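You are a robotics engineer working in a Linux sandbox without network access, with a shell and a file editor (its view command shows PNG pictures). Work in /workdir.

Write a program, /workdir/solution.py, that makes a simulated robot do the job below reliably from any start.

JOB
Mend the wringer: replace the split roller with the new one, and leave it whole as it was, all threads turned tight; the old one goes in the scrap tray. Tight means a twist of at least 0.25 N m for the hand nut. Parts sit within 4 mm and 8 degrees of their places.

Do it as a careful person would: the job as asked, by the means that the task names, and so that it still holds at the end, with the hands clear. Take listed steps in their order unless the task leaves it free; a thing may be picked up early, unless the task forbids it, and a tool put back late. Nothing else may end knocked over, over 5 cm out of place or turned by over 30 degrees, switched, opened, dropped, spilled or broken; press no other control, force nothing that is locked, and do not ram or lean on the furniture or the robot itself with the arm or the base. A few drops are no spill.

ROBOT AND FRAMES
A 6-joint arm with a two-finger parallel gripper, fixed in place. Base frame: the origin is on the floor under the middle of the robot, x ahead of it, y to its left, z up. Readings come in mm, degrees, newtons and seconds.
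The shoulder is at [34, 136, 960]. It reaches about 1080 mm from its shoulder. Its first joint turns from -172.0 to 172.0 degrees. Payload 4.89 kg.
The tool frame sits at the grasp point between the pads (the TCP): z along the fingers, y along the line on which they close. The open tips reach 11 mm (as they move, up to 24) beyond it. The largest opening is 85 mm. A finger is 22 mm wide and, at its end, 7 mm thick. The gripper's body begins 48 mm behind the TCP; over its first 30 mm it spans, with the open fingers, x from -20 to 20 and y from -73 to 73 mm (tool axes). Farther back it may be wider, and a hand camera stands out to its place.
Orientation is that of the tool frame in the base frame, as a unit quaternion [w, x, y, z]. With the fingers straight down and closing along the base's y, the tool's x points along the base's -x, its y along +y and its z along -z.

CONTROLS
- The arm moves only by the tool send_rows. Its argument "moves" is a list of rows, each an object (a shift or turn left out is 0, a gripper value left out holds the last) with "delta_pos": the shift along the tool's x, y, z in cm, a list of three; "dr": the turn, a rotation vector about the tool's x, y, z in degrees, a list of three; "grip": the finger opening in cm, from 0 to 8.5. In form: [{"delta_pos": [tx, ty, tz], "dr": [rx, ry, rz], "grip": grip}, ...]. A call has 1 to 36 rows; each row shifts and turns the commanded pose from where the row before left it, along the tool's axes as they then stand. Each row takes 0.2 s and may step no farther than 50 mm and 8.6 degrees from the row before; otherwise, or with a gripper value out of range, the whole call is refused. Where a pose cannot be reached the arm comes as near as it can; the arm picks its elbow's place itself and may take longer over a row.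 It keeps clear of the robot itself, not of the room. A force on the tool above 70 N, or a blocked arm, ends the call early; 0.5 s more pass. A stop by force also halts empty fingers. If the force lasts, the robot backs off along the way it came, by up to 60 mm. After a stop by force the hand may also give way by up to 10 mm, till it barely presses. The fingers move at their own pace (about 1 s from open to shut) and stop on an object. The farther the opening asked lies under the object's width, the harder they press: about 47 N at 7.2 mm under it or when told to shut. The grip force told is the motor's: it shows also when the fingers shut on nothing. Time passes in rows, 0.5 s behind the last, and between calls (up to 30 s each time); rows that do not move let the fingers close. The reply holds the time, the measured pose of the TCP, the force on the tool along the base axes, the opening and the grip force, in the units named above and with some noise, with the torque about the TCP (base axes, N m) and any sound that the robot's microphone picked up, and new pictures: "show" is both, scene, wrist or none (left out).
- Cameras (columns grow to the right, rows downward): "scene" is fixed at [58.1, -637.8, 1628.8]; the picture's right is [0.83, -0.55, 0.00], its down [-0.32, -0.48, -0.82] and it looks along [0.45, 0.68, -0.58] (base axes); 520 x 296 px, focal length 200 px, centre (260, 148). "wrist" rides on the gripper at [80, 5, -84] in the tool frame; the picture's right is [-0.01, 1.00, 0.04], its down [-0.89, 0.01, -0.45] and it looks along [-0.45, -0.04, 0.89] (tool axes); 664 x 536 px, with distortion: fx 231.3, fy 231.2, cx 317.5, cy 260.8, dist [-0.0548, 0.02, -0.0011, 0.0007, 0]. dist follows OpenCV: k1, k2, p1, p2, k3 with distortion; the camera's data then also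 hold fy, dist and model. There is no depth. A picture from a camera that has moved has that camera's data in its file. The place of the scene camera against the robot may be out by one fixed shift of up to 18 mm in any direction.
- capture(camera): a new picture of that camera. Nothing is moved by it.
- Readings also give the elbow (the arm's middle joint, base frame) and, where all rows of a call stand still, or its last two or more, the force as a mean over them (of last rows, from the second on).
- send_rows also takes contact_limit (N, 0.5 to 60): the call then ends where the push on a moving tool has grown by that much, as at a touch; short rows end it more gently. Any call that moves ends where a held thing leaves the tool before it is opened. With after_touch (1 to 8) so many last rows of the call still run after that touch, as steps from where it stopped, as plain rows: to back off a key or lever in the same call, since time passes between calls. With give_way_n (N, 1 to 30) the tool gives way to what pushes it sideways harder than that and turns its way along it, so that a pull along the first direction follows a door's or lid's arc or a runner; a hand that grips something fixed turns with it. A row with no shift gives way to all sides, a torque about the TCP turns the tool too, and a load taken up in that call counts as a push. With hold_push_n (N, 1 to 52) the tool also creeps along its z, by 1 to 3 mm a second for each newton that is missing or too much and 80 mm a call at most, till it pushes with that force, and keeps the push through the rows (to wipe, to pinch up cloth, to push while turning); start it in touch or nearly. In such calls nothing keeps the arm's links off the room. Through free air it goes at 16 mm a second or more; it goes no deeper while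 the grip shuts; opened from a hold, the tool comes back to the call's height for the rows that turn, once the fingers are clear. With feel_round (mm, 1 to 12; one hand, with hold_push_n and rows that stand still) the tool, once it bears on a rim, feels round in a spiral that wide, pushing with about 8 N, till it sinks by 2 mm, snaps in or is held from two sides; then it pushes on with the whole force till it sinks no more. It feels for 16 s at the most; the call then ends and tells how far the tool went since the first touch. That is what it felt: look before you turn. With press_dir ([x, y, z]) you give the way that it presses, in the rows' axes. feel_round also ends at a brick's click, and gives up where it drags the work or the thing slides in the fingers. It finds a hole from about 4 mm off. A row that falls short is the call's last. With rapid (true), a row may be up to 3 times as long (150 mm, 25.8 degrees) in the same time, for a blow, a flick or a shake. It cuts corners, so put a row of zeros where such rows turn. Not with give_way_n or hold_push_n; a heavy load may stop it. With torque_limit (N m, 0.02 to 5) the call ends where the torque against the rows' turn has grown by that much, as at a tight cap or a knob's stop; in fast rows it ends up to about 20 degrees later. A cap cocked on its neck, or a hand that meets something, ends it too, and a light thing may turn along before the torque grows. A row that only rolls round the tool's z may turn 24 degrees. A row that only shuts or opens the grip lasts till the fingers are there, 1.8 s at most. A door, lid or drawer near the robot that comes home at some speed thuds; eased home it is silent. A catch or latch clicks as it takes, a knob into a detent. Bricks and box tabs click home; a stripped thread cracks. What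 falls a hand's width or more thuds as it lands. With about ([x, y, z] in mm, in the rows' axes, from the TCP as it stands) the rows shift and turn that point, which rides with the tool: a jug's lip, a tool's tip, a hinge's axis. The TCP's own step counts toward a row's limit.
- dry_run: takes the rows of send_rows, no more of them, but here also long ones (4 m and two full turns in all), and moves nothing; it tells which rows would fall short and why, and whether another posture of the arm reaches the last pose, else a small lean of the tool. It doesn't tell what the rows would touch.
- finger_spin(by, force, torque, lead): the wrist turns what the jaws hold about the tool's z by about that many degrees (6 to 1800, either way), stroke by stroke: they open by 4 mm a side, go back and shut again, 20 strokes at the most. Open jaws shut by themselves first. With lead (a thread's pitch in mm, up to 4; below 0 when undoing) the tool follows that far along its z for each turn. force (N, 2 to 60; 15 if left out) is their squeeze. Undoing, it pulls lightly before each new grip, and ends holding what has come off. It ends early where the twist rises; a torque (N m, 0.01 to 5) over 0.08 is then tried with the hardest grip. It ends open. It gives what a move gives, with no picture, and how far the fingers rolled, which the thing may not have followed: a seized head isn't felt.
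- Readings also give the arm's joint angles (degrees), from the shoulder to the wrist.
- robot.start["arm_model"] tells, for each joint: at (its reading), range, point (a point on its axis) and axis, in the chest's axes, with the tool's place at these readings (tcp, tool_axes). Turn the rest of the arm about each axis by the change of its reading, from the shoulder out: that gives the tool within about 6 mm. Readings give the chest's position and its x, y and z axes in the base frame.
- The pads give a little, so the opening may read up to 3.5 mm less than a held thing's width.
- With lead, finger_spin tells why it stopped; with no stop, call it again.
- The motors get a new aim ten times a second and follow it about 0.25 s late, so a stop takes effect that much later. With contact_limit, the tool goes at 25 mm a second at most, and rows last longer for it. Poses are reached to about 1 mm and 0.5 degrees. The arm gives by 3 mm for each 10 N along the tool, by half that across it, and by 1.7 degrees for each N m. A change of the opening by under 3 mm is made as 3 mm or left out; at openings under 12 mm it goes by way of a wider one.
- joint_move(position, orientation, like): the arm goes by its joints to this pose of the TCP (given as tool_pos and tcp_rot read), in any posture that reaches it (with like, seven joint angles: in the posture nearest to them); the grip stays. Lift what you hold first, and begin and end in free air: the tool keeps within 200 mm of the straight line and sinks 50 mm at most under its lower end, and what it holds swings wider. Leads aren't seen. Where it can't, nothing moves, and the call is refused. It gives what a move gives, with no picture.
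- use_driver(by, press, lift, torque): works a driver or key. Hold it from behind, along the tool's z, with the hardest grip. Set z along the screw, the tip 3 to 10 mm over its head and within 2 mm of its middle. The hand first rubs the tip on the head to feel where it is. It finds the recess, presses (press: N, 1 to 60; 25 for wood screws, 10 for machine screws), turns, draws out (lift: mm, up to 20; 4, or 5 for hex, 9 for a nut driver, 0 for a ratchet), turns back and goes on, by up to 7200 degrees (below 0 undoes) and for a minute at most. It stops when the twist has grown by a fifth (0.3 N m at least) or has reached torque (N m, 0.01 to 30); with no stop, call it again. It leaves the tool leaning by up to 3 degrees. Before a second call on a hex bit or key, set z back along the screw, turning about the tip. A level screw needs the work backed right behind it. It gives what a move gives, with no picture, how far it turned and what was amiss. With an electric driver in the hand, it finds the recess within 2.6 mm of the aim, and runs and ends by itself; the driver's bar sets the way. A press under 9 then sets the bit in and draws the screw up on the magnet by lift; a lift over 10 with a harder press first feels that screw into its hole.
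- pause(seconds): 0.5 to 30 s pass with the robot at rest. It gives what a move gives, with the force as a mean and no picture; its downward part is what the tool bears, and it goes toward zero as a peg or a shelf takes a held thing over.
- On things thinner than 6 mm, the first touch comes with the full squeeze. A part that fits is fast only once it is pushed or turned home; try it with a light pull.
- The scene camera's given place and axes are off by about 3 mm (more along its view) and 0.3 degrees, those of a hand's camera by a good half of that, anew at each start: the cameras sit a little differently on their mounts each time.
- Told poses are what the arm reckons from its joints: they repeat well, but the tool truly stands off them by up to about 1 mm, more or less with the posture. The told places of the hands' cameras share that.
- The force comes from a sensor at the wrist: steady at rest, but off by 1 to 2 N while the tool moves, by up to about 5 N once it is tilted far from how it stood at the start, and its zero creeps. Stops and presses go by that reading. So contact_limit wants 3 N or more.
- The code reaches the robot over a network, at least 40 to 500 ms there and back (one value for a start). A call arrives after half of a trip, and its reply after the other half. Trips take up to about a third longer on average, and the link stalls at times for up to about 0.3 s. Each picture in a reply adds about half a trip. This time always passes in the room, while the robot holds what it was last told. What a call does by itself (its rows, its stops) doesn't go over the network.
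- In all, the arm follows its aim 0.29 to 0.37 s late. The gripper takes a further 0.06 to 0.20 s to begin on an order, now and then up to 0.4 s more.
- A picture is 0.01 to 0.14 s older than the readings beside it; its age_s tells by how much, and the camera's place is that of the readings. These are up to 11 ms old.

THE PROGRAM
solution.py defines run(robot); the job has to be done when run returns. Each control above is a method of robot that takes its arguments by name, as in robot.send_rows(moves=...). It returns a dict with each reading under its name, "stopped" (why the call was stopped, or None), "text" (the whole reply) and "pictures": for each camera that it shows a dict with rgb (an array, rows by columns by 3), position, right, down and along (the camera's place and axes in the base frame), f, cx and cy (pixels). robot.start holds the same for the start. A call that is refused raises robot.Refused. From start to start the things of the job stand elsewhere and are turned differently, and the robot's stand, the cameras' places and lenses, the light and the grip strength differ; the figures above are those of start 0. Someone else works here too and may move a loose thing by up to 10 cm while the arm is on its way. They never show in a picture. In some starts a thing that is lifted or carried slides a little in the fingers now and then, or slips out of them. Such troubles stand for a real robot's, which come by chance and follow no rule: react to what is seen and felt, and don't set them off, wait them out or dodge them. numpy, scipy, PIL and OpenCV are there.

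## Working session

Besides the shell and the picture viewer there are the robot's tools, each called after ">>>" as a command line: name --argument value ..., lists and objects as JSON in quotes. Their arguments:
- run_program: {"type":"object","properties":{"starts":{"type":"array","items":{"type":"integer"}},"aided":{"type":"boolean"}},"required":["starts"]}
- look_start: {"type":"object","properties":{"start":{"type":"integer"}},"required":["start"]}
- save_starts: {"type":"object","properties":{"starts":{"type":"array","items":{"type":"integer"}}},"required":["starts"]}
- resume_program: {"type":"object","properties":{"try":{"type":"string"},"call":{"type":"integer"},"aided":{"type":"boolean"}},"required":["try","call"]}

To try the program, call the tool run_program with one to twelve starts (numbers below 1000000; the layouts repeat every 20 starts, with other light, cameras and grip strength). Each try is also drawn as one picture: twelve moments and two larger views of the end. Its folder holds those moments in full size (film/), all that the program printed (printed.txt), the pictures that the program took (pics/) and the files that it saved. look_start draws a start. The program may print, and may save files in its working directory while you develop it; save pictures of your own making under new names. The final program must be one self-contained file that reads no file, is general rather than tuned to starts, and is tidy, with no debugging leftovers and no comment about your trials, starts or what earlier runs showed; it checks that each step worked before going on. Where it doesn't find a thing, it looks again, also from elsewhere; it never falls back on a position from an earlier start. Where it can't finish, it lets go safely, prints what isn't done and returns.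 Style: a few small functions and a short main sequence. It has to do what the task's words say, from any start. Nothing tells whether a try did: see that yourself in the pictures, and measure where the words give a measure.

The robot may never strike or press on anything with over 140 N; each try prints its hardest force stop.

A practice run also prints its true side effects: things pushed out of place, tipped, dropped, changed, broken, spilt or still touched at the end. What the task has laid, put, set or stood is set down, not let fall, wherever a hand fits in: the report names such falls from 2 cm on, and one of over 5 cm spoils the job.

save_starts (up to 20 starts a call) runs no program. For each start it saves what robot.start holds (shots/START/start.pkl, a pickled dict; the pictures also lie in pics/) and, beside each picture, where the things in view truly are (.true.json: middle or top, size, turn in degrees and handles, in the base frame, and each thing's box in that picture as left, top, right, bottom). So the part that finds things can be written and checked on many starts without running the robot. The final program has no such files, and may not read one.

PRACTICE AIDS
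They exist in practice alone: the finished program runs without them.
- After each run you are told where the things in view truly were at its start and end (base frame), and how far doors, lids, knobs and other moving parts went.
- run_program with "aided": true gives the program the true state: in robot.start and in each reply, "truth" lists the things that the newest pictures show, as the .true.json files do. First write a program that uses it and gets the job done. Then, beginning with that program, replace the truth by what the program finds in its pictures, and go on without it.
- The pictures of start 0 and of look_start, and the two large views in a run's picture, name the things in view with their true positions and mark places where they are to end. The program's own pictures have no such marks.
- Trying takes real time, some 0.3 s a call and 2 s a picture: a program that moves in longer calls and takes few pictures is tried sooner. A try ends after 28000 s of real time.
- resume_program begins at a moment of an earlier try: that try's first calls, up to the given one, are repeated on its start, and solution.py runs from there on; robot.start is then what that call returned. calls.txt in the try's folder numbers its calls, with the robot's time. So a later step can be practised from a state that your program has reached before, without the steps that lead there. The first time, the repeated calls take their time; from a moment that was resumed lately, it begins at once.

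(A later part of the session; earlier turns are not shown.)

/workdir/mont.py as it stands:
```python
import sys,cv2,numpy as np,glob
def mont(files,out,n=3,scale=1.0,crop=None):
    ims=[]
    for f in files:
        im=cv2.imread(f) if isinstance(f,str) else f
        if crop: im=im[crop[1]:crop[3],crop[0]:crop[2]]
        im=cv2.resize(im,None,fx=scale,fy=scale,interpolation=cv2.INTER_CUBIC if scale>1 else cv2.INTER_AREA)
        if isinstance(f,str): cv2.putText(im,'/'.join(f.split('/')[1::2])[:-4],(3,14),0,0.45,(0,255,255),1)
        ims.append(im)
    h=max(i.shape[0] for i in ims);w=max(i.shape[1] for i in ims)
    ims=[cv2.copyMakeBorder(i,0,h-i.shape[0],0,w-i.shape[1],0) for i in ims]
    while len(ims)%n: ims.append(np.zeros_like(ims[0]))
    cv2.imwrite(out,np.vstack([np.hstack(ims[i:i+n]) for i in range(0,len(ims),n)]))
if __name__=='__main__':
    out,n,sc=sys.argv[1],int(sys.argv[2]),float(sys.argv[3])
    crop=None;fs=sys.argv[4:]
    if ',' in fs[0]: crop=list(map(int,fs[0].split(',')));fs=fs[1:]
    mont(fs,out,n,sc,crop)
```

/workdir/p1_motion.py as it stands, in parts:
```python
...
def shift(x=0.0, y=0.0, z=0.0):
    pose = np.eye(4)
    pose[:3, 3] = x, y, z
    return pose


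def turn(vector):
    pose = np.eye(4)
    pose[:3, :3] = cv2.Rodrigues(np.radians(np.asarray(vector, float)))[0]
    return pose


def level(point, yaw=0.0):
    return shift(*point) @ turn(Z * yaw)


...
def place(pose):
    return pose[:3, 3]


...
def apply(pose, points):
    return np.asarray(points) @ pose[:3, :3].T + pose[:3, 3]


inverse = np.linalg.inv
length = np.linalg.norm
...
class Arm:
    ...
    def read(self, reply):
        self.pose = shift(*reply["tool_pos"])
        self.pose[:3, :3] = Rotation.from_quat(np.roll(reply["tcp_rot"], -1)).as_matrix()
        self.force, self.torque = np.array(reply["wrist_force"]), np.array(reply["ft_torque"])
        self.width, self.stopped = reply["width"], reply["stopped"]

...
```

>>> run_program --starts '[1,3,4,5,7,8,10,11,13,14,17,19]' --aided true

```text
start 1: the program ran to its end; ended at 23 s after 14 calls; force stops 0; side effects: none; picture: runs/009_start1/film.png
truly, at the start (base frame, mm): new roller middle [788.0, -407.0, 716.0], turned 124.0 degrees; bearing block middle [764.0, -468.0, 822.0], turned -126.0 degrees; top bar middle [700.0, -556.0, 869.0], turned -126.0 degrees; hand nut middle [746.0, -455.0, 886.0], turned -157.0 degrees; split roller middle [700.0, -556.0, 797.0], turned -126.0 degrees; wring scrap top [542.0, -889.0, 701.0], turned -140.0 degrees
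truly, at the end (base frame, mm): new roller middle [788.0, -407.0, 716.0], turned 124.0 degrees; bearing block middle [637.0, -644.0, 822.0], turned -126.0 degrees; pressure spring middle [637.0, -644.0, 847.0], turned -126.0 degrees; top bar middle [700.0, -556.0, 869.0], turned -126.0 degrees; hand nut middle [746.0, -455.0, 886.0], turned -157.0 degrees; hand nut middle [655.0, -657.0, 887.0], turned 119.0 degrees; split roller middle [700.0, -556.0, 797.0], turned -126.0 degrees; wring scrap top [542.0, -889.0, 701.0], turned -140.0 degrees; scrap tray middle [542.0, -889.0, 711.0], turned -140.0 degrees; wringer crank middle [694.0, -565.0, 758.0], turned to 0.0 degrees (shut 0.0, open 360.0)
truly, parts that move: wringer crank turns from 0 (shut) to 360 (open) degrees: 0 at the start, 0 to 0 on the way, 0 at the end
0 0 [ 0.6  0.4 -0.5]; 0 0 [-1.2 -0.5  0.1]; 0 10 [ 0.4 -0.3  0.1]; 0 0 [ 0.4 -0.4  0.5]; 0 20 [-0.2 -0.5  0.2]; 180 20 [1.4 1.  0.8];

start 3: the program ran to its end; ended at 22 s after 14 calls; force stops 0; side effects: none; picture: runs/009_start3/film.png
truly, at the start (base frame, mm): new roller middle [473.0, -597.0, 736.0], turned -21.0 degrees; bearing block middle [526.0, -691.0, 849.0], turned -148.0 degrees; pressure spring middle [526.0, -691.0, 876.0], turned -148.0 degrees; top bar middle [428.0, -753.0, 900.0], turned -148.0 degrees; hand nut middle [514.0, -672.0, 919.0], turned 110.0 degrees; split roller middle [428.0, -753.0, 822.0], turned -148.0 degrees; wring scrap top [208.0, -977.0, 720.0], turned -148.0 degrees
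truly, at the end (base frame, mm): new roller middle [473.0, -597.0, 736.0], turned -21.0 degrees; bearing block middle [329.0, -814.0, 849.0], turned -148.0 degrees; pressure spring middle [329.0, -814.0, 876.0], turned -148.0 degrees; top bar middle [428.0, -753.0, 900.0], turned -148.0 degrees; hand nut middle [342.0, -834.0, 918.0], turned -148.0 degrees; split roller middle [428.0, -753.0, 822.0], turned -148.0 degrees; wring scrap top [208.0, -977.0, 720.0], turned -148.0 degrees; scrap tray middle [208.0, -977.0, 730.0], turned -148.0 degrees; wringer crank middle [418.0, -759.0, 781.0], turned to 0.0 degrees (shut 0.0, open 360.0)
truly, parts that move: wringer crank turns from 0 (shut) to 360 (open) degrees: 0 at the start, 0 to 0 on the way, 0 at the end
0 0 [-0.5  0.  -0.4]; 0 0 [0.4 0.5 0.7]; 0 10 [-0.4  0.2  0.3]; 0 0 [ 0.2 -0.6  0.2]; 0 0 [ 0.1 -0.   0. ]; 165 20 [-0.7  0.6 -0.5];

start 4: the program ran to its end; ended at 25 s after 14 calls; force stops 0; side effects: none; picture: runs/009_start4/film.png
truly, at the start (base frame, mm): new roller middle [502.0, -469.0, 791.0], turned 38.0 degrees; bearing block middle [704.0, -430.0, 913.0], turned -134.0 degrees; pressure spring middle [704.0, -430.0, 942.0], turned -134.0 degrees; bearing block middle [532.0, -609.0, 913.0], turned -134.0 degrees; pressure spring middle [532.0, -609.0, 942.0], turned -134.0 degrees; top bar middle [618.0, -520.0, 967.0], turned -134.0 degrees; hand nut middle [686.0, -413.0, 987.0], turned -103.0 degrees; hand nut middle [550.0, -627.0, 986.0], turned -134.0 degrees; split roller middle [618.0, -520.0, 884.0], turned -134.0 degrees; wring scrap top [403.0, -843.0, 775.0], turned -146.0 degrees
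truly, at the end (base frame, mm): new roller middle [502.0, -469.0, 791.0], turned 38.0 degrees; bearing block middle [704.0, -430.0, 913.0], turned -134.0 degrees; bearing block middle [532.0, -609.0, 913.0], turned -134.0 degrees; top bar middle [618.0, -520.0, 967.0], turned -134.0 degrees; hand nut middle [686.0, -413.0, 987.0], turned -103.0 degrees; hand nut middle [550.0, -627.0, 986.0], turned -134.0 degrees; split roller middle [618.0, -520.0, 884.0], turned -134.0 degrees; wring scrap top [403.0, -843.0, 775.0], turned -146.0 degrees; scrap tray middle [403.0, -843.0, 785.0], turned -146.0 degrees
truly, parts that move: wringer crank turns from 0 (shut) to 360 (open) degrees: 0 at the start, 0 to 0 on the way, 0 at the end
0 0 [ 0.4 -0.4 -0. ]; 0 0 [-0.   0.3 -0. ]; 0 0 [ 0.2  0.2 -0.4]; 0 0 [ 0.2  0.3 -0.6]; 0 0 [-0.2 -0.6 -0.6]; 105 20 [-0.9  0.3 -0. ];

start 5: the program ran to its end; ended at 18 s after 14 calls; force stops 0; side effects: none; picture: runs/009_start5/film.png
truly, at the start (base frame, mm): new roller middle [795.0, -99.0, 724.0], turned -124.0 degrees; bearing block middle [614.0, 57.0, 837.0], turned -97.0 degrees; bearing block middle [588.0, -173.0, 837.0], turned -97.0 degrees; top bar middle [601.0, -58.0, 888.0], turned -97.0 degrees; hand nut middle [591.0, 60.0, 905.0], turned -97.0 degrees; hand nut middle [611.0, -176.0, 905.0], turned -97.0 degrees; split roller middle [601.0, -58.0, 810.0], turned -97.0 degrees; wring scrap top [522.0, -358.0, 708.0], turned -67.0 degrees; wringer crank middle [600.0, -70.0, 769.0], turned to 0.0 degrees (shut 0.0, open 360.0)
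truly, at the end (base frame, mm): new roller middle [795.0, -99.0, 724.0], turned -124.0 degrees; bearing block middle [588.0, -173.0, 837.0], turned -97.0 degrees; pressure spring middle [588.0, -173.0, 864.0], turned -97.0 degrees; top bar middle [601.0, -58.0, 888.0], turned -97.0 degrees; hand nut middle [611.0, -176.0, 905.0], turned -97.0 degrees; split roller middle [601.0, -58.0, 810.0], turned -97.0 degrees; wring scrap top [522.0, -358.0, 708.0], turned -67.0 degrees; scrap tray middle [522.0, -358.0, 718.0], turned -67.0 degrees; wringer crank middle [600.0, -70.0, 769.0], turned to 0.0 degrees (shut 0.0, open 360.0)
truly, parts that move: wringer crank turns from 0 (shut) to 360 (open) degrees: 0 at the start, 0 to 0 on the way, 0 at the end
0 0 [ 0.6 -0.3  0.3]; 0 0 [ 0.  -0.1 -0.4]; 0 0 [0.6 0.1 0.6]; 0 0 [-0.  -0.1 -0.2]; 0 0 [ 0.2  0.4 -0.4]; 0 0 [-0.1 -0.7 -1.1];

start 7: the program ran to its end; ended at 25 s after 14 calls; force stops 0; side effects: none; picture: runs/009_start7/film.png
truly, at the start (base frame, mm): new roller middle [677.0, -405.0, 805.0], turned -67.0 degrees; bearing block middle [418.0, -674.0, 933.0], turned -146.0 degrees; pressure spring middle [418.0, -674.0, 964.0], turned -146.0 degrees; top bar middle [527.0, -601.0, 991.0], turned -146.0 degrees; hand nut middle [621.0, -507.0, 1013.0], turned 132.0 degrees; hand nut middle [432.0, -696.0, 1011.0], turned -24.0 degrees; split roller middle [527.0, -601.0, 903.0], turned -146.0 degrees; wring scrap top [203.0, -816.0, 787.0], turned -163.0 degrees
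truly, at the end (base frame, mm): new roller middle [677.0, -405.0, 805.0], turned -67.0 degrees; bearing block middle [418.0, -674.0, 933.0], turned -146.0 degrees; top bar middle [527.0, -601.0, 991.0], turned -146.0 degrees; hand nut middle [621.0, -507.0, 1013.0], turned 132.0 degrees; hand nut middle [432.0, -696.0, 1011.0], turned -24.0 degrees; split roller middle [527.0, -601.0, 903.0], turned -146.0 degrees; wring scrap top [203.0, -816.0, 787.0], turned -163.0 degrees; scrap tray middle [203.0, -816.0, 799.0], turned -163.0 degrees
truly, parts that move: wringer crank turns from 0 (shut) to 360 (open) degrees: 0 at the start, 0 to 0 on the way, 0 at the end
0 0 [ 0.4 -0.3  0.1]; 0 0 [ 0.  -0.1 -0.8]; 0 0 [-0.1 -0.6  0.3]; 0 0 [0.1 0.1 0. ]; 0 0 [ 0.6 -0.  -0.9]; 30 20 [-1.   0.7 -0.1];

start 8: the program ran to its end; ended at 26 s after 14 calls; force stops 0; side effects: none; picture: runs/009_start8/film.png
truly, at the start (base frame, mm): new roller middle [652.0, -530.0, 789.0], turned -25.0 degrees; bearing block middle [633.0, -618.0, 910.0], turned -141.0 degrees; bearing block middle [441.0, -772.0, 910.0], turned -141.0 degrees; top bar middle [537.0, -695.0, 964.0], turned -141.0 degrees; hand nut middle [617.0, -599.0, 983.0], turned -82.0 degrees; hand nut middle [456.0, -791.0, 982.0], turned 1.0 degrees; split roller middle [537.0, -695.0, 881.0], turned -141.0 degrees; wring scrap top [207.0, -851.0, 772.0], turned -159.0 degrees
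truly, at the end (base frame, mm): new roller middle [652.0, -530.0, 789.0], turned -25.0 degrees; bearing block middle [633.0, -618.0, 910.0], turned -141.0 degrees; bearing block middle [441.0, -772.0, 910.0], turned -141.0 degrees; pressure spring middle [441.0, -772.0, 939.0], turned -141.0 degrees; top bar middle [537.0, -695.0, 964.0], turned -141.0 degrees; hand nut middle [617.0, -599.0, 983.0], turned -82.0 degrees; hand nut middle [456.0, -791.0, 982.0], turned 1.0 degrees; split roller middle [537.0, -695.0, 881.0], turned -141.0 degrees; wring scrap top [207.0, -851.0, 772.0], turned -159.0 degrees; scrap tray middle [207.0, -851.0, 783.0], turned -159.0 degrees
truly, parts that move: wringer crank turns from 0 (shut) to 360 (open) degrees: 0 at the start, 0 to 0 on the way, 0 at the end
0 0 [ 0.6 -0.3  0.4]; 0 0 [-0.4  0.  -1. ]; 0 10 [-0.1  1.2  0.1]; 0 0 [0.  0.3 0.3]; 0 20 [ 0.2 -0.5 -0.7]; 60 20 [-1.   1.1 -0.9];

start 10: the program ran to its end; ended at 26 s after 14 calls; force stops 0; side effects: none; picture: runs/009_start10/film.png
truly, at the start (base frame, mm): new roller middle [826.0, -265.0, 803.0], turned -54.0 degrees; bearing block middle [580.0, -539.0, 941.0], turned -139.0 degrees; bearing block middle [366.0, -721.0, 941.0], turned -139.0 degrees; pressure spring middle [366.0, -721.0, 974.0], turned -139.0 degrees; top bar middle [473.0, -630.0, 1002.0], turned -139.0 degrees; hand nut middle [561.0, -517.0, 1024.0], turned 95.0 degrees; split roller middle [473.0, -630.0, 908.0], turned -139.0 degrees; wring scrap top [73.0, -853.0, 784.0], turned -141.0 degrees
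truly, at the end (base frame, mm): new roller middle [826.0, -265.0, 803.0], turned -54.0 degrees; top bar middle [473.0, -630.0, 1002.0], turned -139.0 degrees; split roller middle [473.0, -630.0, 908.0], turned -139.0 degrees; wring scrap top [73.0, -853.0, 784.0], turned -141.0 degrees; scrap tray middle [73.0, -853.0, 797.0], turned -141.0 degrees
truly, parts that move: wringer crank turns from 0 (shut) to 360 (open) degrees: 0 at the start, 0 to 0 on the way, 0 at the end
0 0 [-0.1 -0.5  1.4]; 0 0 [ 0.2  0.3 -0.5]; 0 0 [ 0.7  0.7 -0.7]; 0 0 [ 0.2  0.2 -1.4]; 15 20 [-0.1  0.7 -1.1]; 60 20 [-1.9  1.9 -0.8];

start 11: the program ran to its end; ended at 27 s after 14 calls; force stops 0; side effects: none; picture: runs/009_start11/film.png
truly, at the start (base frame, mm): new roller middle [700.0, -42.0, 735.0], turned -174.0 degrees; bearing block middle [712.0, -112.0, 847.0], turned -103.0 degrees; pressure spring middle [712.0, -112.0, 874.0], turned -103.0 degrees; bearing block middle [660.0, -335.0, 847.0], turned -103.0 degrees; top bar middle [686.0, -224.0, 897.0], turned -103.0 degrees; hand nut middle [689.0, -107.0, 914.0], turned -103.0 degrees; hand nut middle [682.0, -340.0, 915.0], turned 140.0 degrees; split roller middle [686.0, -224.0, 820.0], turned -103.0 degrees; wring scrap top [557.0, -540.0, 719.0], turned -123.0 degrees
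truly, at the end (base frame, mm): new roller middle [700.0, -42.0, 735.0], turned -174.0 degrees; bearing block middle [660.0, -335.0, 847.0], turned -103.0 degrees; top bar middle [686.0, -224.0, 897.0], turned -103.0 degrees; hand nut middle [689.0, -107.0, 914.0], turned -103.0 degrees; hand nut middle [682.0, -340.0, 915.0], turned 140.0 degrees; split roller middle [686.0, -224.0, 820.0], turned -103.0 degrees; wring scrap top [557.0, -540.0, 719.0], turned -123.0 degrees; scrap tray middle [557.0, -540.0, 729.0], turned -123.0 degrees; wringer crank middle [683.0, -235.0, 779.0], turned to 0.0 degrees (shut 0.0, open 360.0)
truly, parts that move: wringer crank turns from 0 (shut) to 360 (open) degrees: 0 at the start, 0 to 0 on the way, 0 at the end
0 0 [-0.2 -0.3 -0. ]; 0 0 [-0.3  0.2 -0. ]; 0 0 [0.9 0.3 0.1]; 0 0 [-0.5 -0.  -0.4]; 0 0 [-0.2 -0.2 -0.4]; 0 0 [-1.3  0.1 -0.9];

start 13: the program ran to its end; ended at 25 s after 14 calls; force stops 0; side effects: none; picture: runs/009_start13/film.png
truly, at the start (base frame, mm): new roller middle [875.0, -148.0, 822.0], turned -26.0 degrees; bearing block middle [616.0, -530.0, 945.0], turned -128.0 degrees; pressure spring middle [616.0, -530.0, 977.0], turned -128.0 degrees; top bar middle [699.0, -424.0, 1004.0], turned -128.0 degrees; hand nut middle [761.0, -301.0, 1024.0], turned -128.0 degrees; hand nut middle [637.0, -546.0, 1024.0], turned -128.0 degrees; split roller middle [699.0, -424.0, 914.0], turned -128.0 degrees; wring scrap top [559.0, -716.0, 795.0], turned -136.0 degrees
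truly, at the end (base frame, mm): new roller middle [875.0, -148.0, 822.0], turned -26.0 degrees; bearing block middle [616.0, -530.0, 945.0], turned -128.0 degrees; pressure spring middle [616.0, -530.0, 977.0], turned -128.0 degrees; top bar middle [699.0, -424.0, 1004.0], turned -128.0 degrees; hand nut middle [761.0, -301.0, 1024.0], turned -128.0 degrees; hand nut middle [637.0, -546.0, 1024.0], turned -128.0 degrees; split roller middle [699.0, -424.0, 914.0], turned -128.0 degrees; wring scrap top [559.0, -716.0, 795.0], turned -136.0 degrees; scrap tray middle [559.0, -716.0, 807.0], turned -136.0 degrees; wringer crank middle [691.0, -434.0, 866.0], turned to 0.0 degrees (shut 0.0, open 360.0)
truly, parts that move: wringer crank turns from 0 (shut) to 360 (open) degrees: 0 at the start, 0 to 0 on the way, 0 at the end
0 0 [-0.3  0.  -0.1]; 0 0 [ 0.6  0.2 -0.1]; 0 0 [-0.2  0.1 -0.5]; 0 0 [-0.4  0.4 -0.7]; 45 20 [ 0.2  0.4 -0.1]; 75 20 [-0.5 -0.1  0.1];

start 14: the program ran to its end; ended at 21 s after 14 calls; force stops 0; side effects: none; picture: runs/009_start14/film.png
truly, at the start (base frame, mm): new roller middle [689.0, -399.0, 700.0], turned 148.0 degrees; bearing block middle [441.0, -605.0, 804.0], turned -139.0 degrees; pressure spring middle [441.0, -605.0, 830.0], turned -139.0 degrees; top bar middle [521.0, -534.0, 851.0], turned -139.0 degrees; hand nut middle [455.0, -621.0, 869.0], turned -155.0 degrees; split roller middle [521.0, -534.0, 780.0], turned -139.0 degrees; wring scrap top [375.0, -759.0, 685.0], turned -129.0 degrees; wringer crank middle [513.0, -541.0, 741.0], turned to 0.0 degrees (shut 0.0, open 360.0)
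truly, at the end (base frame, mm): new roller middle [689.0, -399.0, 700.0], turned 148.0 degrees; top bar middle [521.0, -534.0, 851.0], turned -139.0 degrees; split roller middle [521.0, -534.0, 780.0], turned -139.0 degrees; wring scrap top [375.0, -759.0, 685.0], turned -129.0 degrees; scrap tray middle [375.0, -759.0, 694.0], turned -129.0 degrees; wringer crank middle [513.0, -541.0, 741.0], turned to 0.0 degrees (shut 0.0, open 360.0)
truly, parts that move: wringer crank turns from 0 (shut) to 360 (open) degrees: 0 at the start, 0 to 0 on the way, 0 at the end
0 0 [-1.3 -0.1 -0.1]; 0 0 [ 0.3 -0.4 -0.3]; 0 0 [ 0.5 -0.7 -0.2]; 0 0 [-0.1 -0.4 -0.3]; 0 0 [ 0.1 -0.3  0.3]; 0 20 [-0.4  0.8  0.2];

start 17: the program ran to its end; ended at 20 s after 14 calls; force stops 0; side effects: none; picture: runs/009_start17/film.png
truly, at the start (base frame, mm): new roller middle [339.0, -503.0, 737.0], turned -145.0 degrees; bearing block middle [543.0, -506.0, 854.0], turned -149.0 degrees; pressure spring middle [543.0, -506.0, 882.0], turned -149.0 degrees; top bar middle [441.0, -566.0, 906.0], turned -149.0 degrees; hand nut middle [531.0, -485.0, 926.0], turned -128.0 degrees; split roller middle [441.0, -566.0, 826.0], turned -149.0 degrees; wring scrap top [133.0, -716.0, 721.0], turned -178.0 degrees
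truly, at the end (base frame, mm): new roller middle [339.0, -503.0, 737.0], turned -145.0 degrees; bearing block middle [339.0, -627.0, 854.0], turned -149.0 degrees; pressure spring middle [339.0, -627.0, 882.0], turned -149.0 degrees; top bar middle [441.0, -566.0, 906.0], turned -149.0 degrees; hand nut middle [351.0, -648.0, 925.0], turned 11.0 degrees; split roller middle [441.0, -566.0, 826.0], turned -149.0 degrees; wring scrap top [133.0, -716.0, 721.0], turned -178.0 degrees; scrap tray middle [133.0, -716.0, 732.0], turned -178.0 degrees; wringer crank middle [430.0, -573.0, 784.0], turned to 0.0 degrees (shut 0.0, open 360.0)
truly, parts that move: wringer crank turns from 0 (shut) to 360 (open) degrees: 0 at the start, 0 to 0 on the way, 0 at the end
0 0 [ 0.5  1.  -0. ]; 0 0 [ 0.2 -0.4 -0.9]; 0 0 [ 0.5  0.2 -0.6]; 0 0 [ 0.1 -0.2 -0.8]; 0 0 [-0.6  0.1 -0.2]; 0 0 [-0.6  0.2  0.8];

start 19: the program ran to its end; ended at 23 s after 14 calls; force stops 0; side effects: none; picture: runs/009_start19/film.png
truly, at the start (base frame, mm): new roller middle [906.0, -176.0, 706.0], turned 126.0 degrees; bearing block middle [743.0, -470.0, 819.0], turned -134.0 degrees; pressure spring middle [743.0, -470.0, 847.0], turned -134.0 degrees; top bar middle [663.0, -554.0, 870.0], turned -134.0 degrees; hand nut middle [726.0, -454.0, 888.0], turned 70.0 degrees; split roller middle [663.0, -554.0, 792.0], turned -134.0 degrees; wring scrap top [413.0, -723.0, 690.0], turned -155.0 degrees
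truly, at the end (base frame, mm): new roller middle [906.0, -176.0, 706.0], turned 126.0 degrees; bearing block middle [583.0, -638.0, 819.0], turned -134.0 degrees; pressure spring middle [583.0, -638.0, 847.0], turned -134.0 degrees; top bar middle [663.0, -554.0, 870.0], turned -134.0 degrees; hand nut middle [600.0, -654.0, 887.0], turned -134.0 degrees; split roller middle [663.0, -554.0, 792.0], turned -134.0 degrees; wring scrap top [413.0, -723.0, 690.0], turned -155.0 degrees; scrap tray middle [413.0, -723.0, 700.0], turned -155.0 degrees; wringer crank middle [655.0, -562.0, 751.0], turned to 0.0 degrees (shut 0.0, open 360.0)
truly, parts that move: wringer crank turns from 0 (shut) to 360 (open) degrees: 0 at the start, 0 to 0 on the way, 0 at the end
0 0 [ 0.8 -0.5  0. ]; 0 0 [ 0.5  0.5 -0.1]; 0 0 [0.5 0.5 0.1]; 0 0 [ 0.5  0.4 -0.7]; 30 20 [-0.9  1.  -0.1]; 0 10 [ 1.5 -0.5  0.1];
```

```bash
cd /workdir
cat > data.py <<'E'
import json,glob,cv2,numpy as np
def load(f):
    d=json.load(open(f[:-4]+'.json')); d={k:(np.array(v) if isinstance(v,list) else v) for k,v in d.items()}
    d['rgb']=cv2.imread(f)[:,:,::-1].copy(); return d
def pics(run): return [load(f) for f in sorted(glob.glob(f'runs/{run}/pics/*_wrist.png'),key=lambda f:int(f.split('/')[-1].split('_')[0]))]
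def truth(s):
    T={}
    for c in('scene','wrist'):
        for t in json.load(open(f'shots/{s%20}/pics/000_{c}.true.json'))['things']:
            t.pop('box',None)
            if t not in T.setdefault(t['name'],[]): T[t['name']].append(t)
    return T
S=[1,3,4,5,7,8,10,11,13,14,17,19]
E
python3 -c "
from data import *; from mont import mont
mont([pics(f'009_start{s}')[2+i%4]['rgb'][:440,:,::-1].copy() for i,s in enumerate(S)],'v/a.png',3,0.9)"
```

```text
(no output)
```

View /workdir/v/a.png

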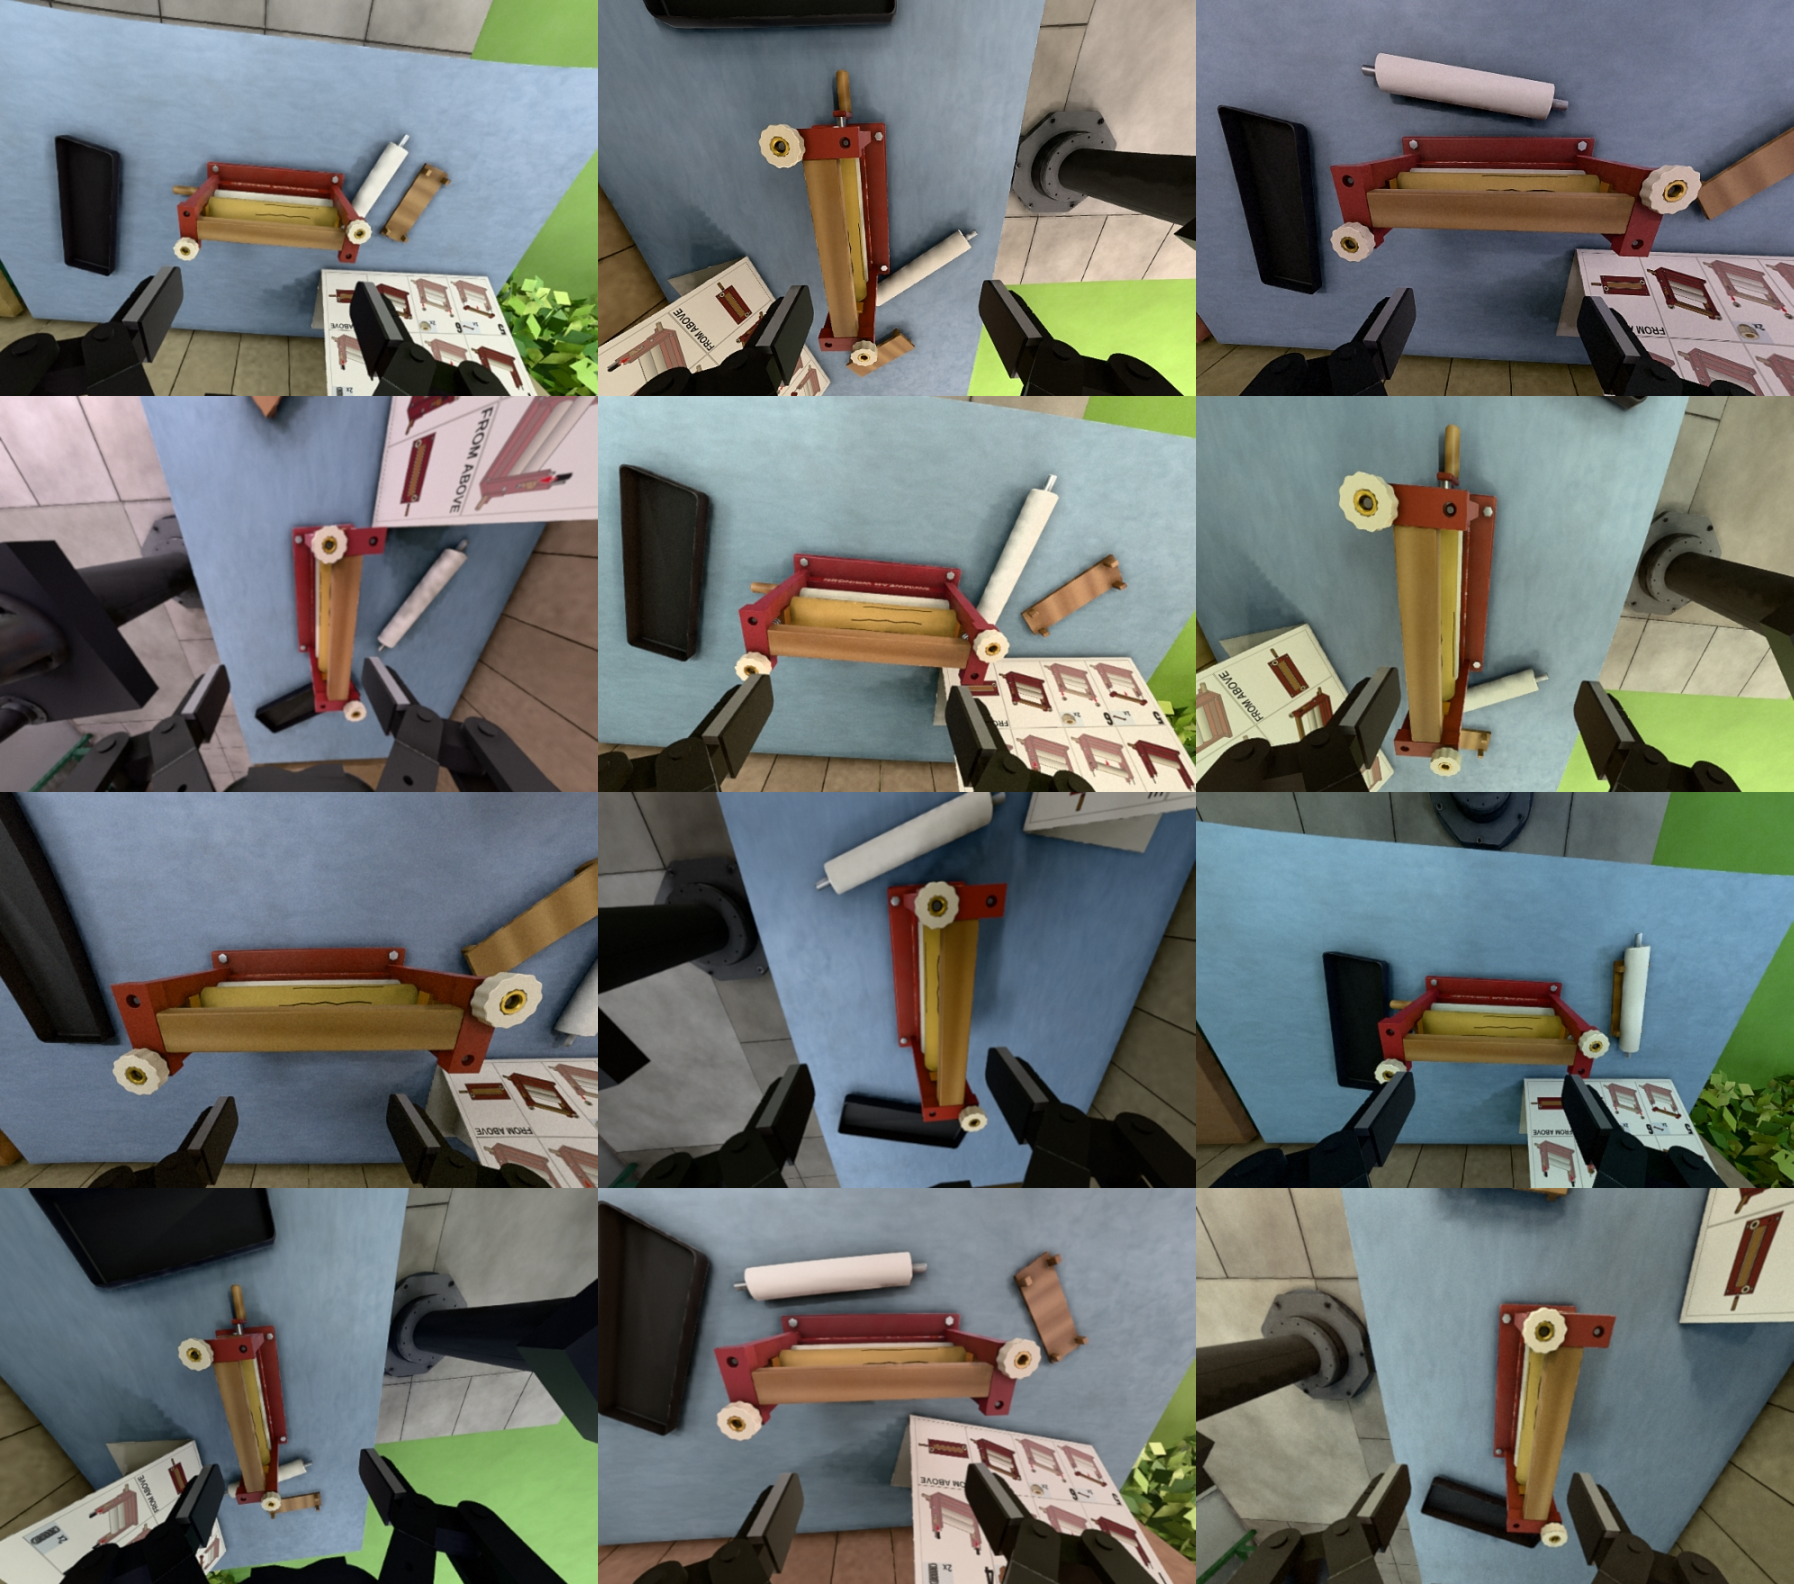

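```bash
cd /workdir && cat > t1.py <<'E'
from data import *
from p1_motion import *
def proj(p,P):
    Q=(np.atleast_2d(P)-p['position'])@np.array([p['right'],p['down'],p['along']]).T
    K=np.array([[p['f'],0,p['cx']],[0,p['fy'],p['cy']],[0,0,1]])
    return cv2.projectPoints(Q,np.zeros(3),np.zeros(3),K,p['dist'])[0][:,0]
def col(p,P):
    im=cv2.blur(p['rgb'],(3,3)); q=np.round(proj(p,P)).astype(int)
    return '%3d %3d %3d'%tuple(np.median(im[q[:,1],q[:,0]],0))
print('   table       redtop      redside     wood        yellow      nut         roller      tray')
for s in S:
    T=truth(s);b=T['top bar'][0];k=b['size'][0]/275;W=level(np.array(b['centre'])-Z*198*k,b['yaw'])
    P=pics(f'009_start{s}');w=lambda *a:apply(W,np.array(a)*k)
    print('%2d'%s,'|'.join([col(P[2],w([0,-200,0],[100,-180,0],[50,-220,0])),col(P[4],w([124,0,207])),col(P[2],w([124,-37,100])),col(P[4],w([0,0,206])),col(P[2],w([60,-15,128],[80,-15,128],[-80,-15,128])),col(P[4],w([136,25,226])),col(P[6],np.array(T['new roller'][0]['centre'])+Z*15),col(P[7],np.array(T['wring scrap'][0]['top']))]))
E
python3 t1.py
```

```text
   table       redtop      redside     wood        yellow      nut         roller      tray
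 1 150 169 188|128  49  35|140  71  68|130  98  56|191 163  85|208 200 172| 13  18  14| 17  15  15
 3 122 132 139|126  42  25|112  38  30|131  89  42|156 123  50|122  93  24|212 197 175| 14  12   7
 4 111 117 137|102  31  27|106  38  41|104  69  41|153 117  67|106  80  38|200 181 183| 11  10  10
 5 150 166 194|139  38  43|159  53  68|153  98  65|215 157  85|178 136  88|198 179 176| 32  28  26
 7 156 176 180|134  40  41|147  57  66|146  98  56|209 162  86|169 125  50|243 230 206| 31  29  23
 8 162 186 185|131  56  30|151  76  58|137 106  47|199 175  76|213 211 163| 29  28  15| 35  32  24
10 121 134 155|107  35  14| 99  38  32|104  75  29|147 124  55|119 103  56|200 192 182| 20  16  13
11 136 161 190|144  38  20|125  39  39|134  93  30|176 145  53|237 227 194|204 202 194| 34  36  38
13 102 140 161|107  23  17|105  34  41|108  82  38|142 127  51|117 106  38|196 219 215|  6  13  13
14 111 130 142|109  36  27| 98  42  45|109  80  42|136 116  56|145 135 101|200 200 189| 18  19  21
17 131 141 149|122  44  46|122  47  53|138  93  63|181 138  84|174 132  78|225 208 197| 30  26  23
19 145 167 174|111  43  28|121  49  41|120  90  46|178 155  73|185 177 142|240 238 209| 29  28  26
```

```bash
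cd /workdir && cat > p2_vision.py <<'E'


# ---------------------------------------------------------------- pictures

def table_colour(rgb):
    """The colour of the bluish table top; all other colours are judged against it."""
    pixels = cv2.blur(rgb, (5, 5))[::3, ::3].reshape(-1, 3).astype(float) + 1
    pixels = pixels[(pixels[:, 2] > 70) & (pixels[:, 2] > 0.9 * pixels[:, 1])]
    if len(pixels) < 200:
        return np.array([130.0, 150.0, 170.0])
    blueness = pixels[:, 2] / pixels[:, 0]
    return np.median(pixels[blueness > 0.9 * np.percentile(blueness, 85)], axis=0)


class View:
    """A picture, its camera's pose and a mask for each kind of surface."""

    def __init__(self, picture, mount=np.eye(4), table=None):
        self.eye = shift(*picture["position"])
        self.eye[:3, :3] = np.transpose([picture["right"], picture["down"], picture["along"]])
        self.eye = self.eye @ mount
        self.focal = np.array([picture["f"], picture.get("fy", picture["f"])])
        self.centre = np.array([picture["cx"], picture["cy"]]) - 0.5
        self.distortion = np.array(picture.get("dist", np.zeros(5)), float)
        self.table = table_colour(picture["rgb"]) if table is None else table
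        self.image = (picture["rgb"] / self.table).astype(np.float32)
        red, green, blue = cv2.split(cv2.GaussianBlur(self.image, (0, 0), 0.8) + 0.02)
        warmth, hue = 1 - blue / red, (green - blue) / np.maximum(red - blue, 1e-3)
        dark = (red < 0.38) & (red - blue < 0.16)
        vivid = (warmth > 0.5) & ~dark
        self.mask = {"dark": dark, "red": vivid & (hue < 0.3), "wood": vivid & (hue >= 0.3) & (hue < 0.8),
                     "table": (abs(warmth + 0.06) < 0.2) & (abs(2 * green / (red + blue) - 1) < 0.08) & ~dark,
                     "white": (warmth > 0.14) & (warmth <= 0.5) & (red > 0.75)}

    def project(self, points, mount=np.eye(4)):
        local = apply(inverse(self.eye @ mount), points)
        x, y = (local[..., i] / np.maximum(local[..., 2], 0.35 * length(local, axis=-1)) for i in (0, 1))
        k1, k2, p1, p2, k3 = self.distortion
        r = x * x + y * y
        gain = 1 + r * (k1 + r * (k2 + r * k3)) + 2 * (p1 * y + p2 * x)
        return np.stack([x * gain + p2 * r, y * gain + p1 * r], -1) * self.focal + self.centre

    def on_plane(self, pixels, height):
        """Where the rays through the pixels meet a level plane."""
        flat = cv2.undistortPoints(((pixels - self.centre) / self.focal)[:, None], np.eye(3), self.distortion)
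        rays = cv2.convertPointsToHomogeneous(flat)[:, 0] @ self.eye[:3, :3].T
        return place(self.eye) + rays * ((height - self.eye[2, 3]) / np.minimum(rays[:, 2:], -0.05))

    def paint(self, solids):
        canvas = np.zeros(self.image.shape[:2], np.uint8)
        for _, corners in solids:
            cv2.fillConvexPoly(canvas, cv2.convexHull(np.int32(self.project(corners) * 16)), 1, shift=4)
        return canvas.view(bool)


def sample(image, pixels):
    return cv2.remap(image.astype(np.float32), pixels.astype(np.float32), None, cv2.INTER_LINEAR)


def blobs(mask, least=30):
    """The pixels of each patch of a mask, the largest patch first."""
    labels, _ = ndimage.label(mask)
    sizes = np.bincount(labels.ravel())
    return [np.argwhere(labels == i)[:, ::-1] for i in np.argsort(-sizes) if i and sizes[i] >= least]


def oblong(points):
    """Middle, yaw of the long side, length and width of the smallest rectangle round level points."""
    middle, (a, b), angle = cv2.minAreaRect(np.float32(points[:, :2]))
    return np.array(middle), angle + 90 * (b > a), max(a, b), min(a, b)


# ---------------------------------------------------------------- fitting shapes to pictures

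def edge_points(view, solids, reach):
    """Looks across each solid's outline for its edge. Later solids hide earlier ones."""
    offsets = np.arange(-reach - 3, reach + 3.1, 0.5)
    first, tried, found = 0, 0, []
    for index, (kind, corners) in enumerate(solids):
        pixels = view.project(corners)
        ring = cv2.convexHull(np.float32(pixels), returnPoints=False).ravel()
        sides = pixels[np.roll(ring, -1)] - pixels[ring]
        run = np.r_[0, np.cumsum(length(sides, axis=1))]
        share, side = np.modf(np.interp(np.arange(0, run[-1], 2.5), run, np.arange(len(run))))
        side = side.astype(int) % len(ring)
        spots = pixels[ring[side]] + sides[side] * share[:, None]
        normals = sides[side][:, ::-1] * [1, -1] / length(sides[side], axis=1)[:, None]
        lines = spots[:, None] + offsets[:, None] * normals[:, None]
        colour, own = sample(view.image, lines), sample(view.mask[kind], lines)
        other = sample(~(view.mask[kind] | view.mask["dark"] | view.paint(solids[index + 1:])), lines)
        slope = length(colour[:, 2:] - colour[:, :-2], axis=2)
        score = slope[:, 4:-4] * own[:, :-10] * other[:, 10:]
        rows, best = np.arange(len(spots))[:, None], score.argmax(1)[:, None] + 4 + np.arange(-2, 3)
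        weight = slope[rows, best] ** 3 + 1e-12
        edges = spots + normals * ((weight * offsets[best + 1]).sum(1) / weight.sum(1))[:, None]
        table = np.c_[first + ring[side], first + np.roll(ring, -1)[side], share, normals, edges]
        found.append(table[score.max(1) > 0.05])
        first, tried = first + len(corners), tried + len(spots)
    return np.vstack(found), tried


def mount_error(values):
    return shift(*values[:3]) @ turn(values[3:])


def fit_edges(views, shape, guess, spread, reaches=(8, 4, 2), mount=lambda values: np.eye(4)):
    """Adjusts the values of shape(values) to the edges seen. Returns them and the share of the outline that fits."""
    guess = values = np.array(guess, float)

    def misfit(values, edges):
        corners = np.vstack([c for _, c in shape(values)])
        gaps = []
        for view, found in zip(views, edges):
            pixels = view.project(corners, mount(values))
            a, b = pixels[found[:, 0].astype(int)], pixels[found[:, 1].astype(int)]
            gaps.append(((a + (b - a) * found[:, 2:3] - found[:, 5:]) * found[:, 3:5]).sum(1))
        return np.concatenate(gaps)

    def cost(values, edges, slack):
        gaps = misfit(values, edges) / slack
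        return np.r_[np.sign(gaps) * np.sqrt(np.log1p(gaps ** 2)) / 2, (values - guess) / spread]

    for reach in reaches:
        edges, tried = zip(*(edge_points(view, shape(values), reach) for view in views))
        values = values + least_squares(lambda d: cost(values + d * spread, edges, reach / 3),
                                        np.zeros(len(values)), max_nfev=25).x * spread
    return values, (abs(misfit(values, edges)) < 1.2).sum() / sum(tried)
E
python3 - <<'E'
s=open('/workdir/p2_vision.py').read()
# edges are curved by lens distortion: work on 3D points along the hull
s=s.replace('''        pixels = view.project(corners)
        ring = cv2.convexHull(np.float32(pixels), returnPoints=False).ravel()
        sides = pixels[np.roll(ring, -1)] - pixels[ring]
        run = np.r_[0, np.cumsum(length(sides, axis=1))]
        share, side = np.modf(np.interp(np.arange(0, run[-1], 2.5), run, np.arange(len(run))))
        side = side.astype(int) % len(ring)
        spots = pixels[ring[side]] + sides[side] * share[:, None]
        normals = sides[side][:, ::-1] * [1, -1] / length(sides[side], axis=1)[:, None]
''','''        a, b, share = view.outline(corners)
        spots = view.project(blend(corners, a, b, share))
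        along = view.project(blend(corners, a, b, share + 0.01)) - spots
        normals = along[:, ::-1] * [1, -1] / (length(along, axis=1)[:, None] + 1e-12)
''')
s=s.replace("np.c_[first + ring[side], first + np.roll(ring, -1)[side], share, normals, edges]","np.c_[first + a, first + b, share, normals, edges]")
s=s.replace('''            pixels = view.project(corners, mount(values))
            a, b = pixels[found[:, 0].astype(int)], pixels[found[:, 1].astype(int)]
            gaps.append(((a + (b - a) * found[:, 2:3] - found[:, 5:]) * found[:, 3:5]).sum(1))
''','''            spots = view.project(blend(corners, *found[:, :3].T), mount(values))
            gaps.append(((spots - found[:, 5:]) * found[:, 3:5]).sum(1))
''')
s=s.replace('''    def paint(self, solids):''','''    def outline(self, corners):
        """Points round a convex solid's outline, each as two corners and its share of the way between them."""
        local = apply(inverse(self.eye), corners)
        ring = cv2.convexHull(np.float32(local[:, :2] / np.maximum(local[:, 2:], 5)), returnPoints=False).ravel()
        ring = np.r_[ring, ring[0]]
        run = np.r_[0, np.cumsum(length(np.diff(self.project(corners[ring]), axis=0), axis=1))]
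        share, side = np.modf(np.interp(np.arange(0, run[-1] + 1e-6, 2.5), run, np.arange(len(ring))))
        side = np.minimum(side.astype(int), len(ring) - 2)
        return ring[side], ring[side + 1], share

    def paint(self, solids):''')
s=s.replace('''def edge_points(''','''def blend(corners, a, b, share):
    return corners[a.astype(int)] * (1 - share[:, None]) + corners[b.astype(int)] * share[:, None]


def edge_points(''')
open('/workdir/p2_vision.py','w').write(s)
E
cat > t2.py <<'E'
from data import *
exec(open('p1_motion.py').read()+open('p2_vision.py').read())
from mont import mont
np.set_printoptions(precision=2,suppress=True,linewidth=220)
def box(x,y,z): return np.array(list(itertools.product(x,y,z)),float)
def drum(r,ends,n=24):
    a=np.arange(n)*2*np.pi/n
    return np.array([[r*np.cos(t),r*np.sin(t),e] for e in ends for t in a])
names='bu bv bz ci co cv ei eo ev ez wv wz nu nv nr nb nt'.split()
D0=np.array([140,54,12,116,133,36,111.5,137.5,37,207,16,207,124.3,25,16,214,226.])
def wr(D,dn=(0,0)):
    bu,bv,bz,ci,co,cv,ei,eo,ev,ez,wv,wz,nu,nv,nr,nb,nt=D
    s=[('red',box((-bu,bu),(-bv,bv),(0,bz)))]
    s+=[('red',box((g*ci,g*co),(-cv,cv),(bz,189))) for g in(1,-1)]
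    s+=[('wood',apply(shift(z=114)@turn(Y*90),drum(21,(-113,113))))]
    s+=[('red',box((g*ei,g*eo),(-ev,ev),(189,ez))) for g in(1,-1)]
    s+=[('wood',box((-ei,ei),(-wv,wv),(190,wz)))]
    s+=[('white',drum(nr,(nb,nt))+[g*nu,g*nv,d]) for g,d in zip((1,-1),dn)]
    return s
def posed(sol,P,k): return [(c,apply(P,v*k)) for c,v in sol]
def draw(view,sol,sc=2,mount=np.eye(4)):
    im=cv2.resize(np.clip(view.image*view.table,0,255).astype(np.uint8)[:,:,::-1],None,fx=sc,fy=sc,interpolation=cv2.INTER_CUBIC)
    for c,v in sol:
        for q in (view.project(blend(v,*view.outline(v)),mount)+.5)*sc-.5: cv2.circle(im,tuple(int(x) for x in np.round(q)),0,(0,255,0),-1)
    return im
def classes(v):
    im=np.full(v.image.shape,128,np.uint8)
    for n,c in dict(dark=(0,0,0),red=(0,0,255),wood=(0,200,255),table=(200,100,0),white=(255,255,255)).items(): im[v.mask[n]]=c
    return im
if __name__=='__main__':
  ims=[];out=[]
  for s in S:
    T=truth(s);b=T['top bar'][0];k=(b['size'][0]+T['split roller'][0]['size'][0])/554
    V=[View(p) for p in pics(f'009_start{s}')[2:6]]
    g=np.r_[np.array(b['centre'])-Z*198*k,b['yaw'],0,0,np.zeros(6),D0]
    sp=np.r_[.3,.3,.3,.3,1,1,2,2,3,.2,.2,.2,np.ones(len(D0))*5]
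    sh=lambda x:posed(wr(x[12:],x[4:6]),level(x[:3],x[3]),k)
    x,q=fit_edges(V,sh,g,sp,(8,6,4,4),lambda x:mount_error(x[6:12]))
    print(s,(x-g)[:12],'%.2f'%q); out.append(x[12:])
    ims.append(classes(V[s%4])[:440])
    if s==4: cv2.imwrite('v/b.png',draw(V[0],sh(x),3,mount_error(x[6:12]))[400:1100,450:1500])
  print(dict(zip(names,zip(np.round(np.median(out,0),1).tolist(),np.round(np.std(out,0),1).tolist()))))
  mont(ims,'v/a.png',4,0.6)
E
time python3 t2.py
```

```text
1 [ 0.55  0.11  0.02  0.36  0.27 -0.32  2.18  0.56 -2.29 -0.04  0.2   0.1 ] 0.40
3 [-0.23  0.39  0.01 -0.03 -0.4   0.47  2.6  -1.93  1.34  0.04  0.12 -0.15] 0.41
4 [ 0.2   0.2   0.03  0.29 -0.55  0.5   2.66  0.31  3.34  0.1   0.07  0.03] 0.41
5 [-0.05 -0.21  0.03  0.24 -0.09 -0.01  2.23  0.37  3.29  0.12  0.13  0.16] 0.42
7 [ 0.06 -0.09  0.03 -0.24 -0.8   0.81  2.08 -0.31  2.56  0.07  0.2  -0.2 ] 0.39
8 [ 0.41  0.12 -0.01 -0.23 -0.68  0.61  1.68  0.57  0.29  0.09 -0.07  0.  ] 0.43
10 [-0.01 -0.14  0.01 -0.51 -0.27  0.23  3.16  0.77  1.57  0.22 -0.01 -0.17] 0.40
11 [-0.3   0.64  0.   -0.23 -0.1  -0.07  0.38  0.42  0.93  0.08  0.15 -0.13] 0.42
13 [-0.51 -0.38  0.02 -0.23 -0.16  0.11  1.57  0.09  2.3  -0.    0.08 -0.05] 0.41
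14 [-0.28 -0.37  0.04  0.3   0.55 -0.61  0.55 -1.99  2.66  0.16  0.05  0.  ] 0.41
17 [-0.34 -0.14  0.03 -0.23 -0.39  0.39  1.73 -0.86  3.47  0.07  0.05 -0.17] 0.42
19 [ 0.09  0.28 -0.    0.17 -0.41  0.31  2.48 -0.1  -0.81  0.12  0.16  0.05] 0.42
{'bu': (144.4, 0.5), 'bv': (59.5, 0.3), 'bz': (9.9, 1.4), 'ci': (110.3, 0.5), 'co': (138.2, 2.6), 'cv': (32.4, 0.7), 'ei': (111.2, 0.3), 'eo': (137.4, 0.3), 'ev': (36.3, 0.3), 'ez': (205.9, 0.7), 'wv': (15.7, 0.1), 'wz': (205.2, 0.6), 'nu': (124.6, 0.2), 'nv': (25.1, 0.1), 'nr': (16.5, 0.1), 'nb': (213.3, 0.8), 'nt': (225.3, 0.7)}
real	0m20.053s
user	0m37.758s
sys	0m0.175s
```

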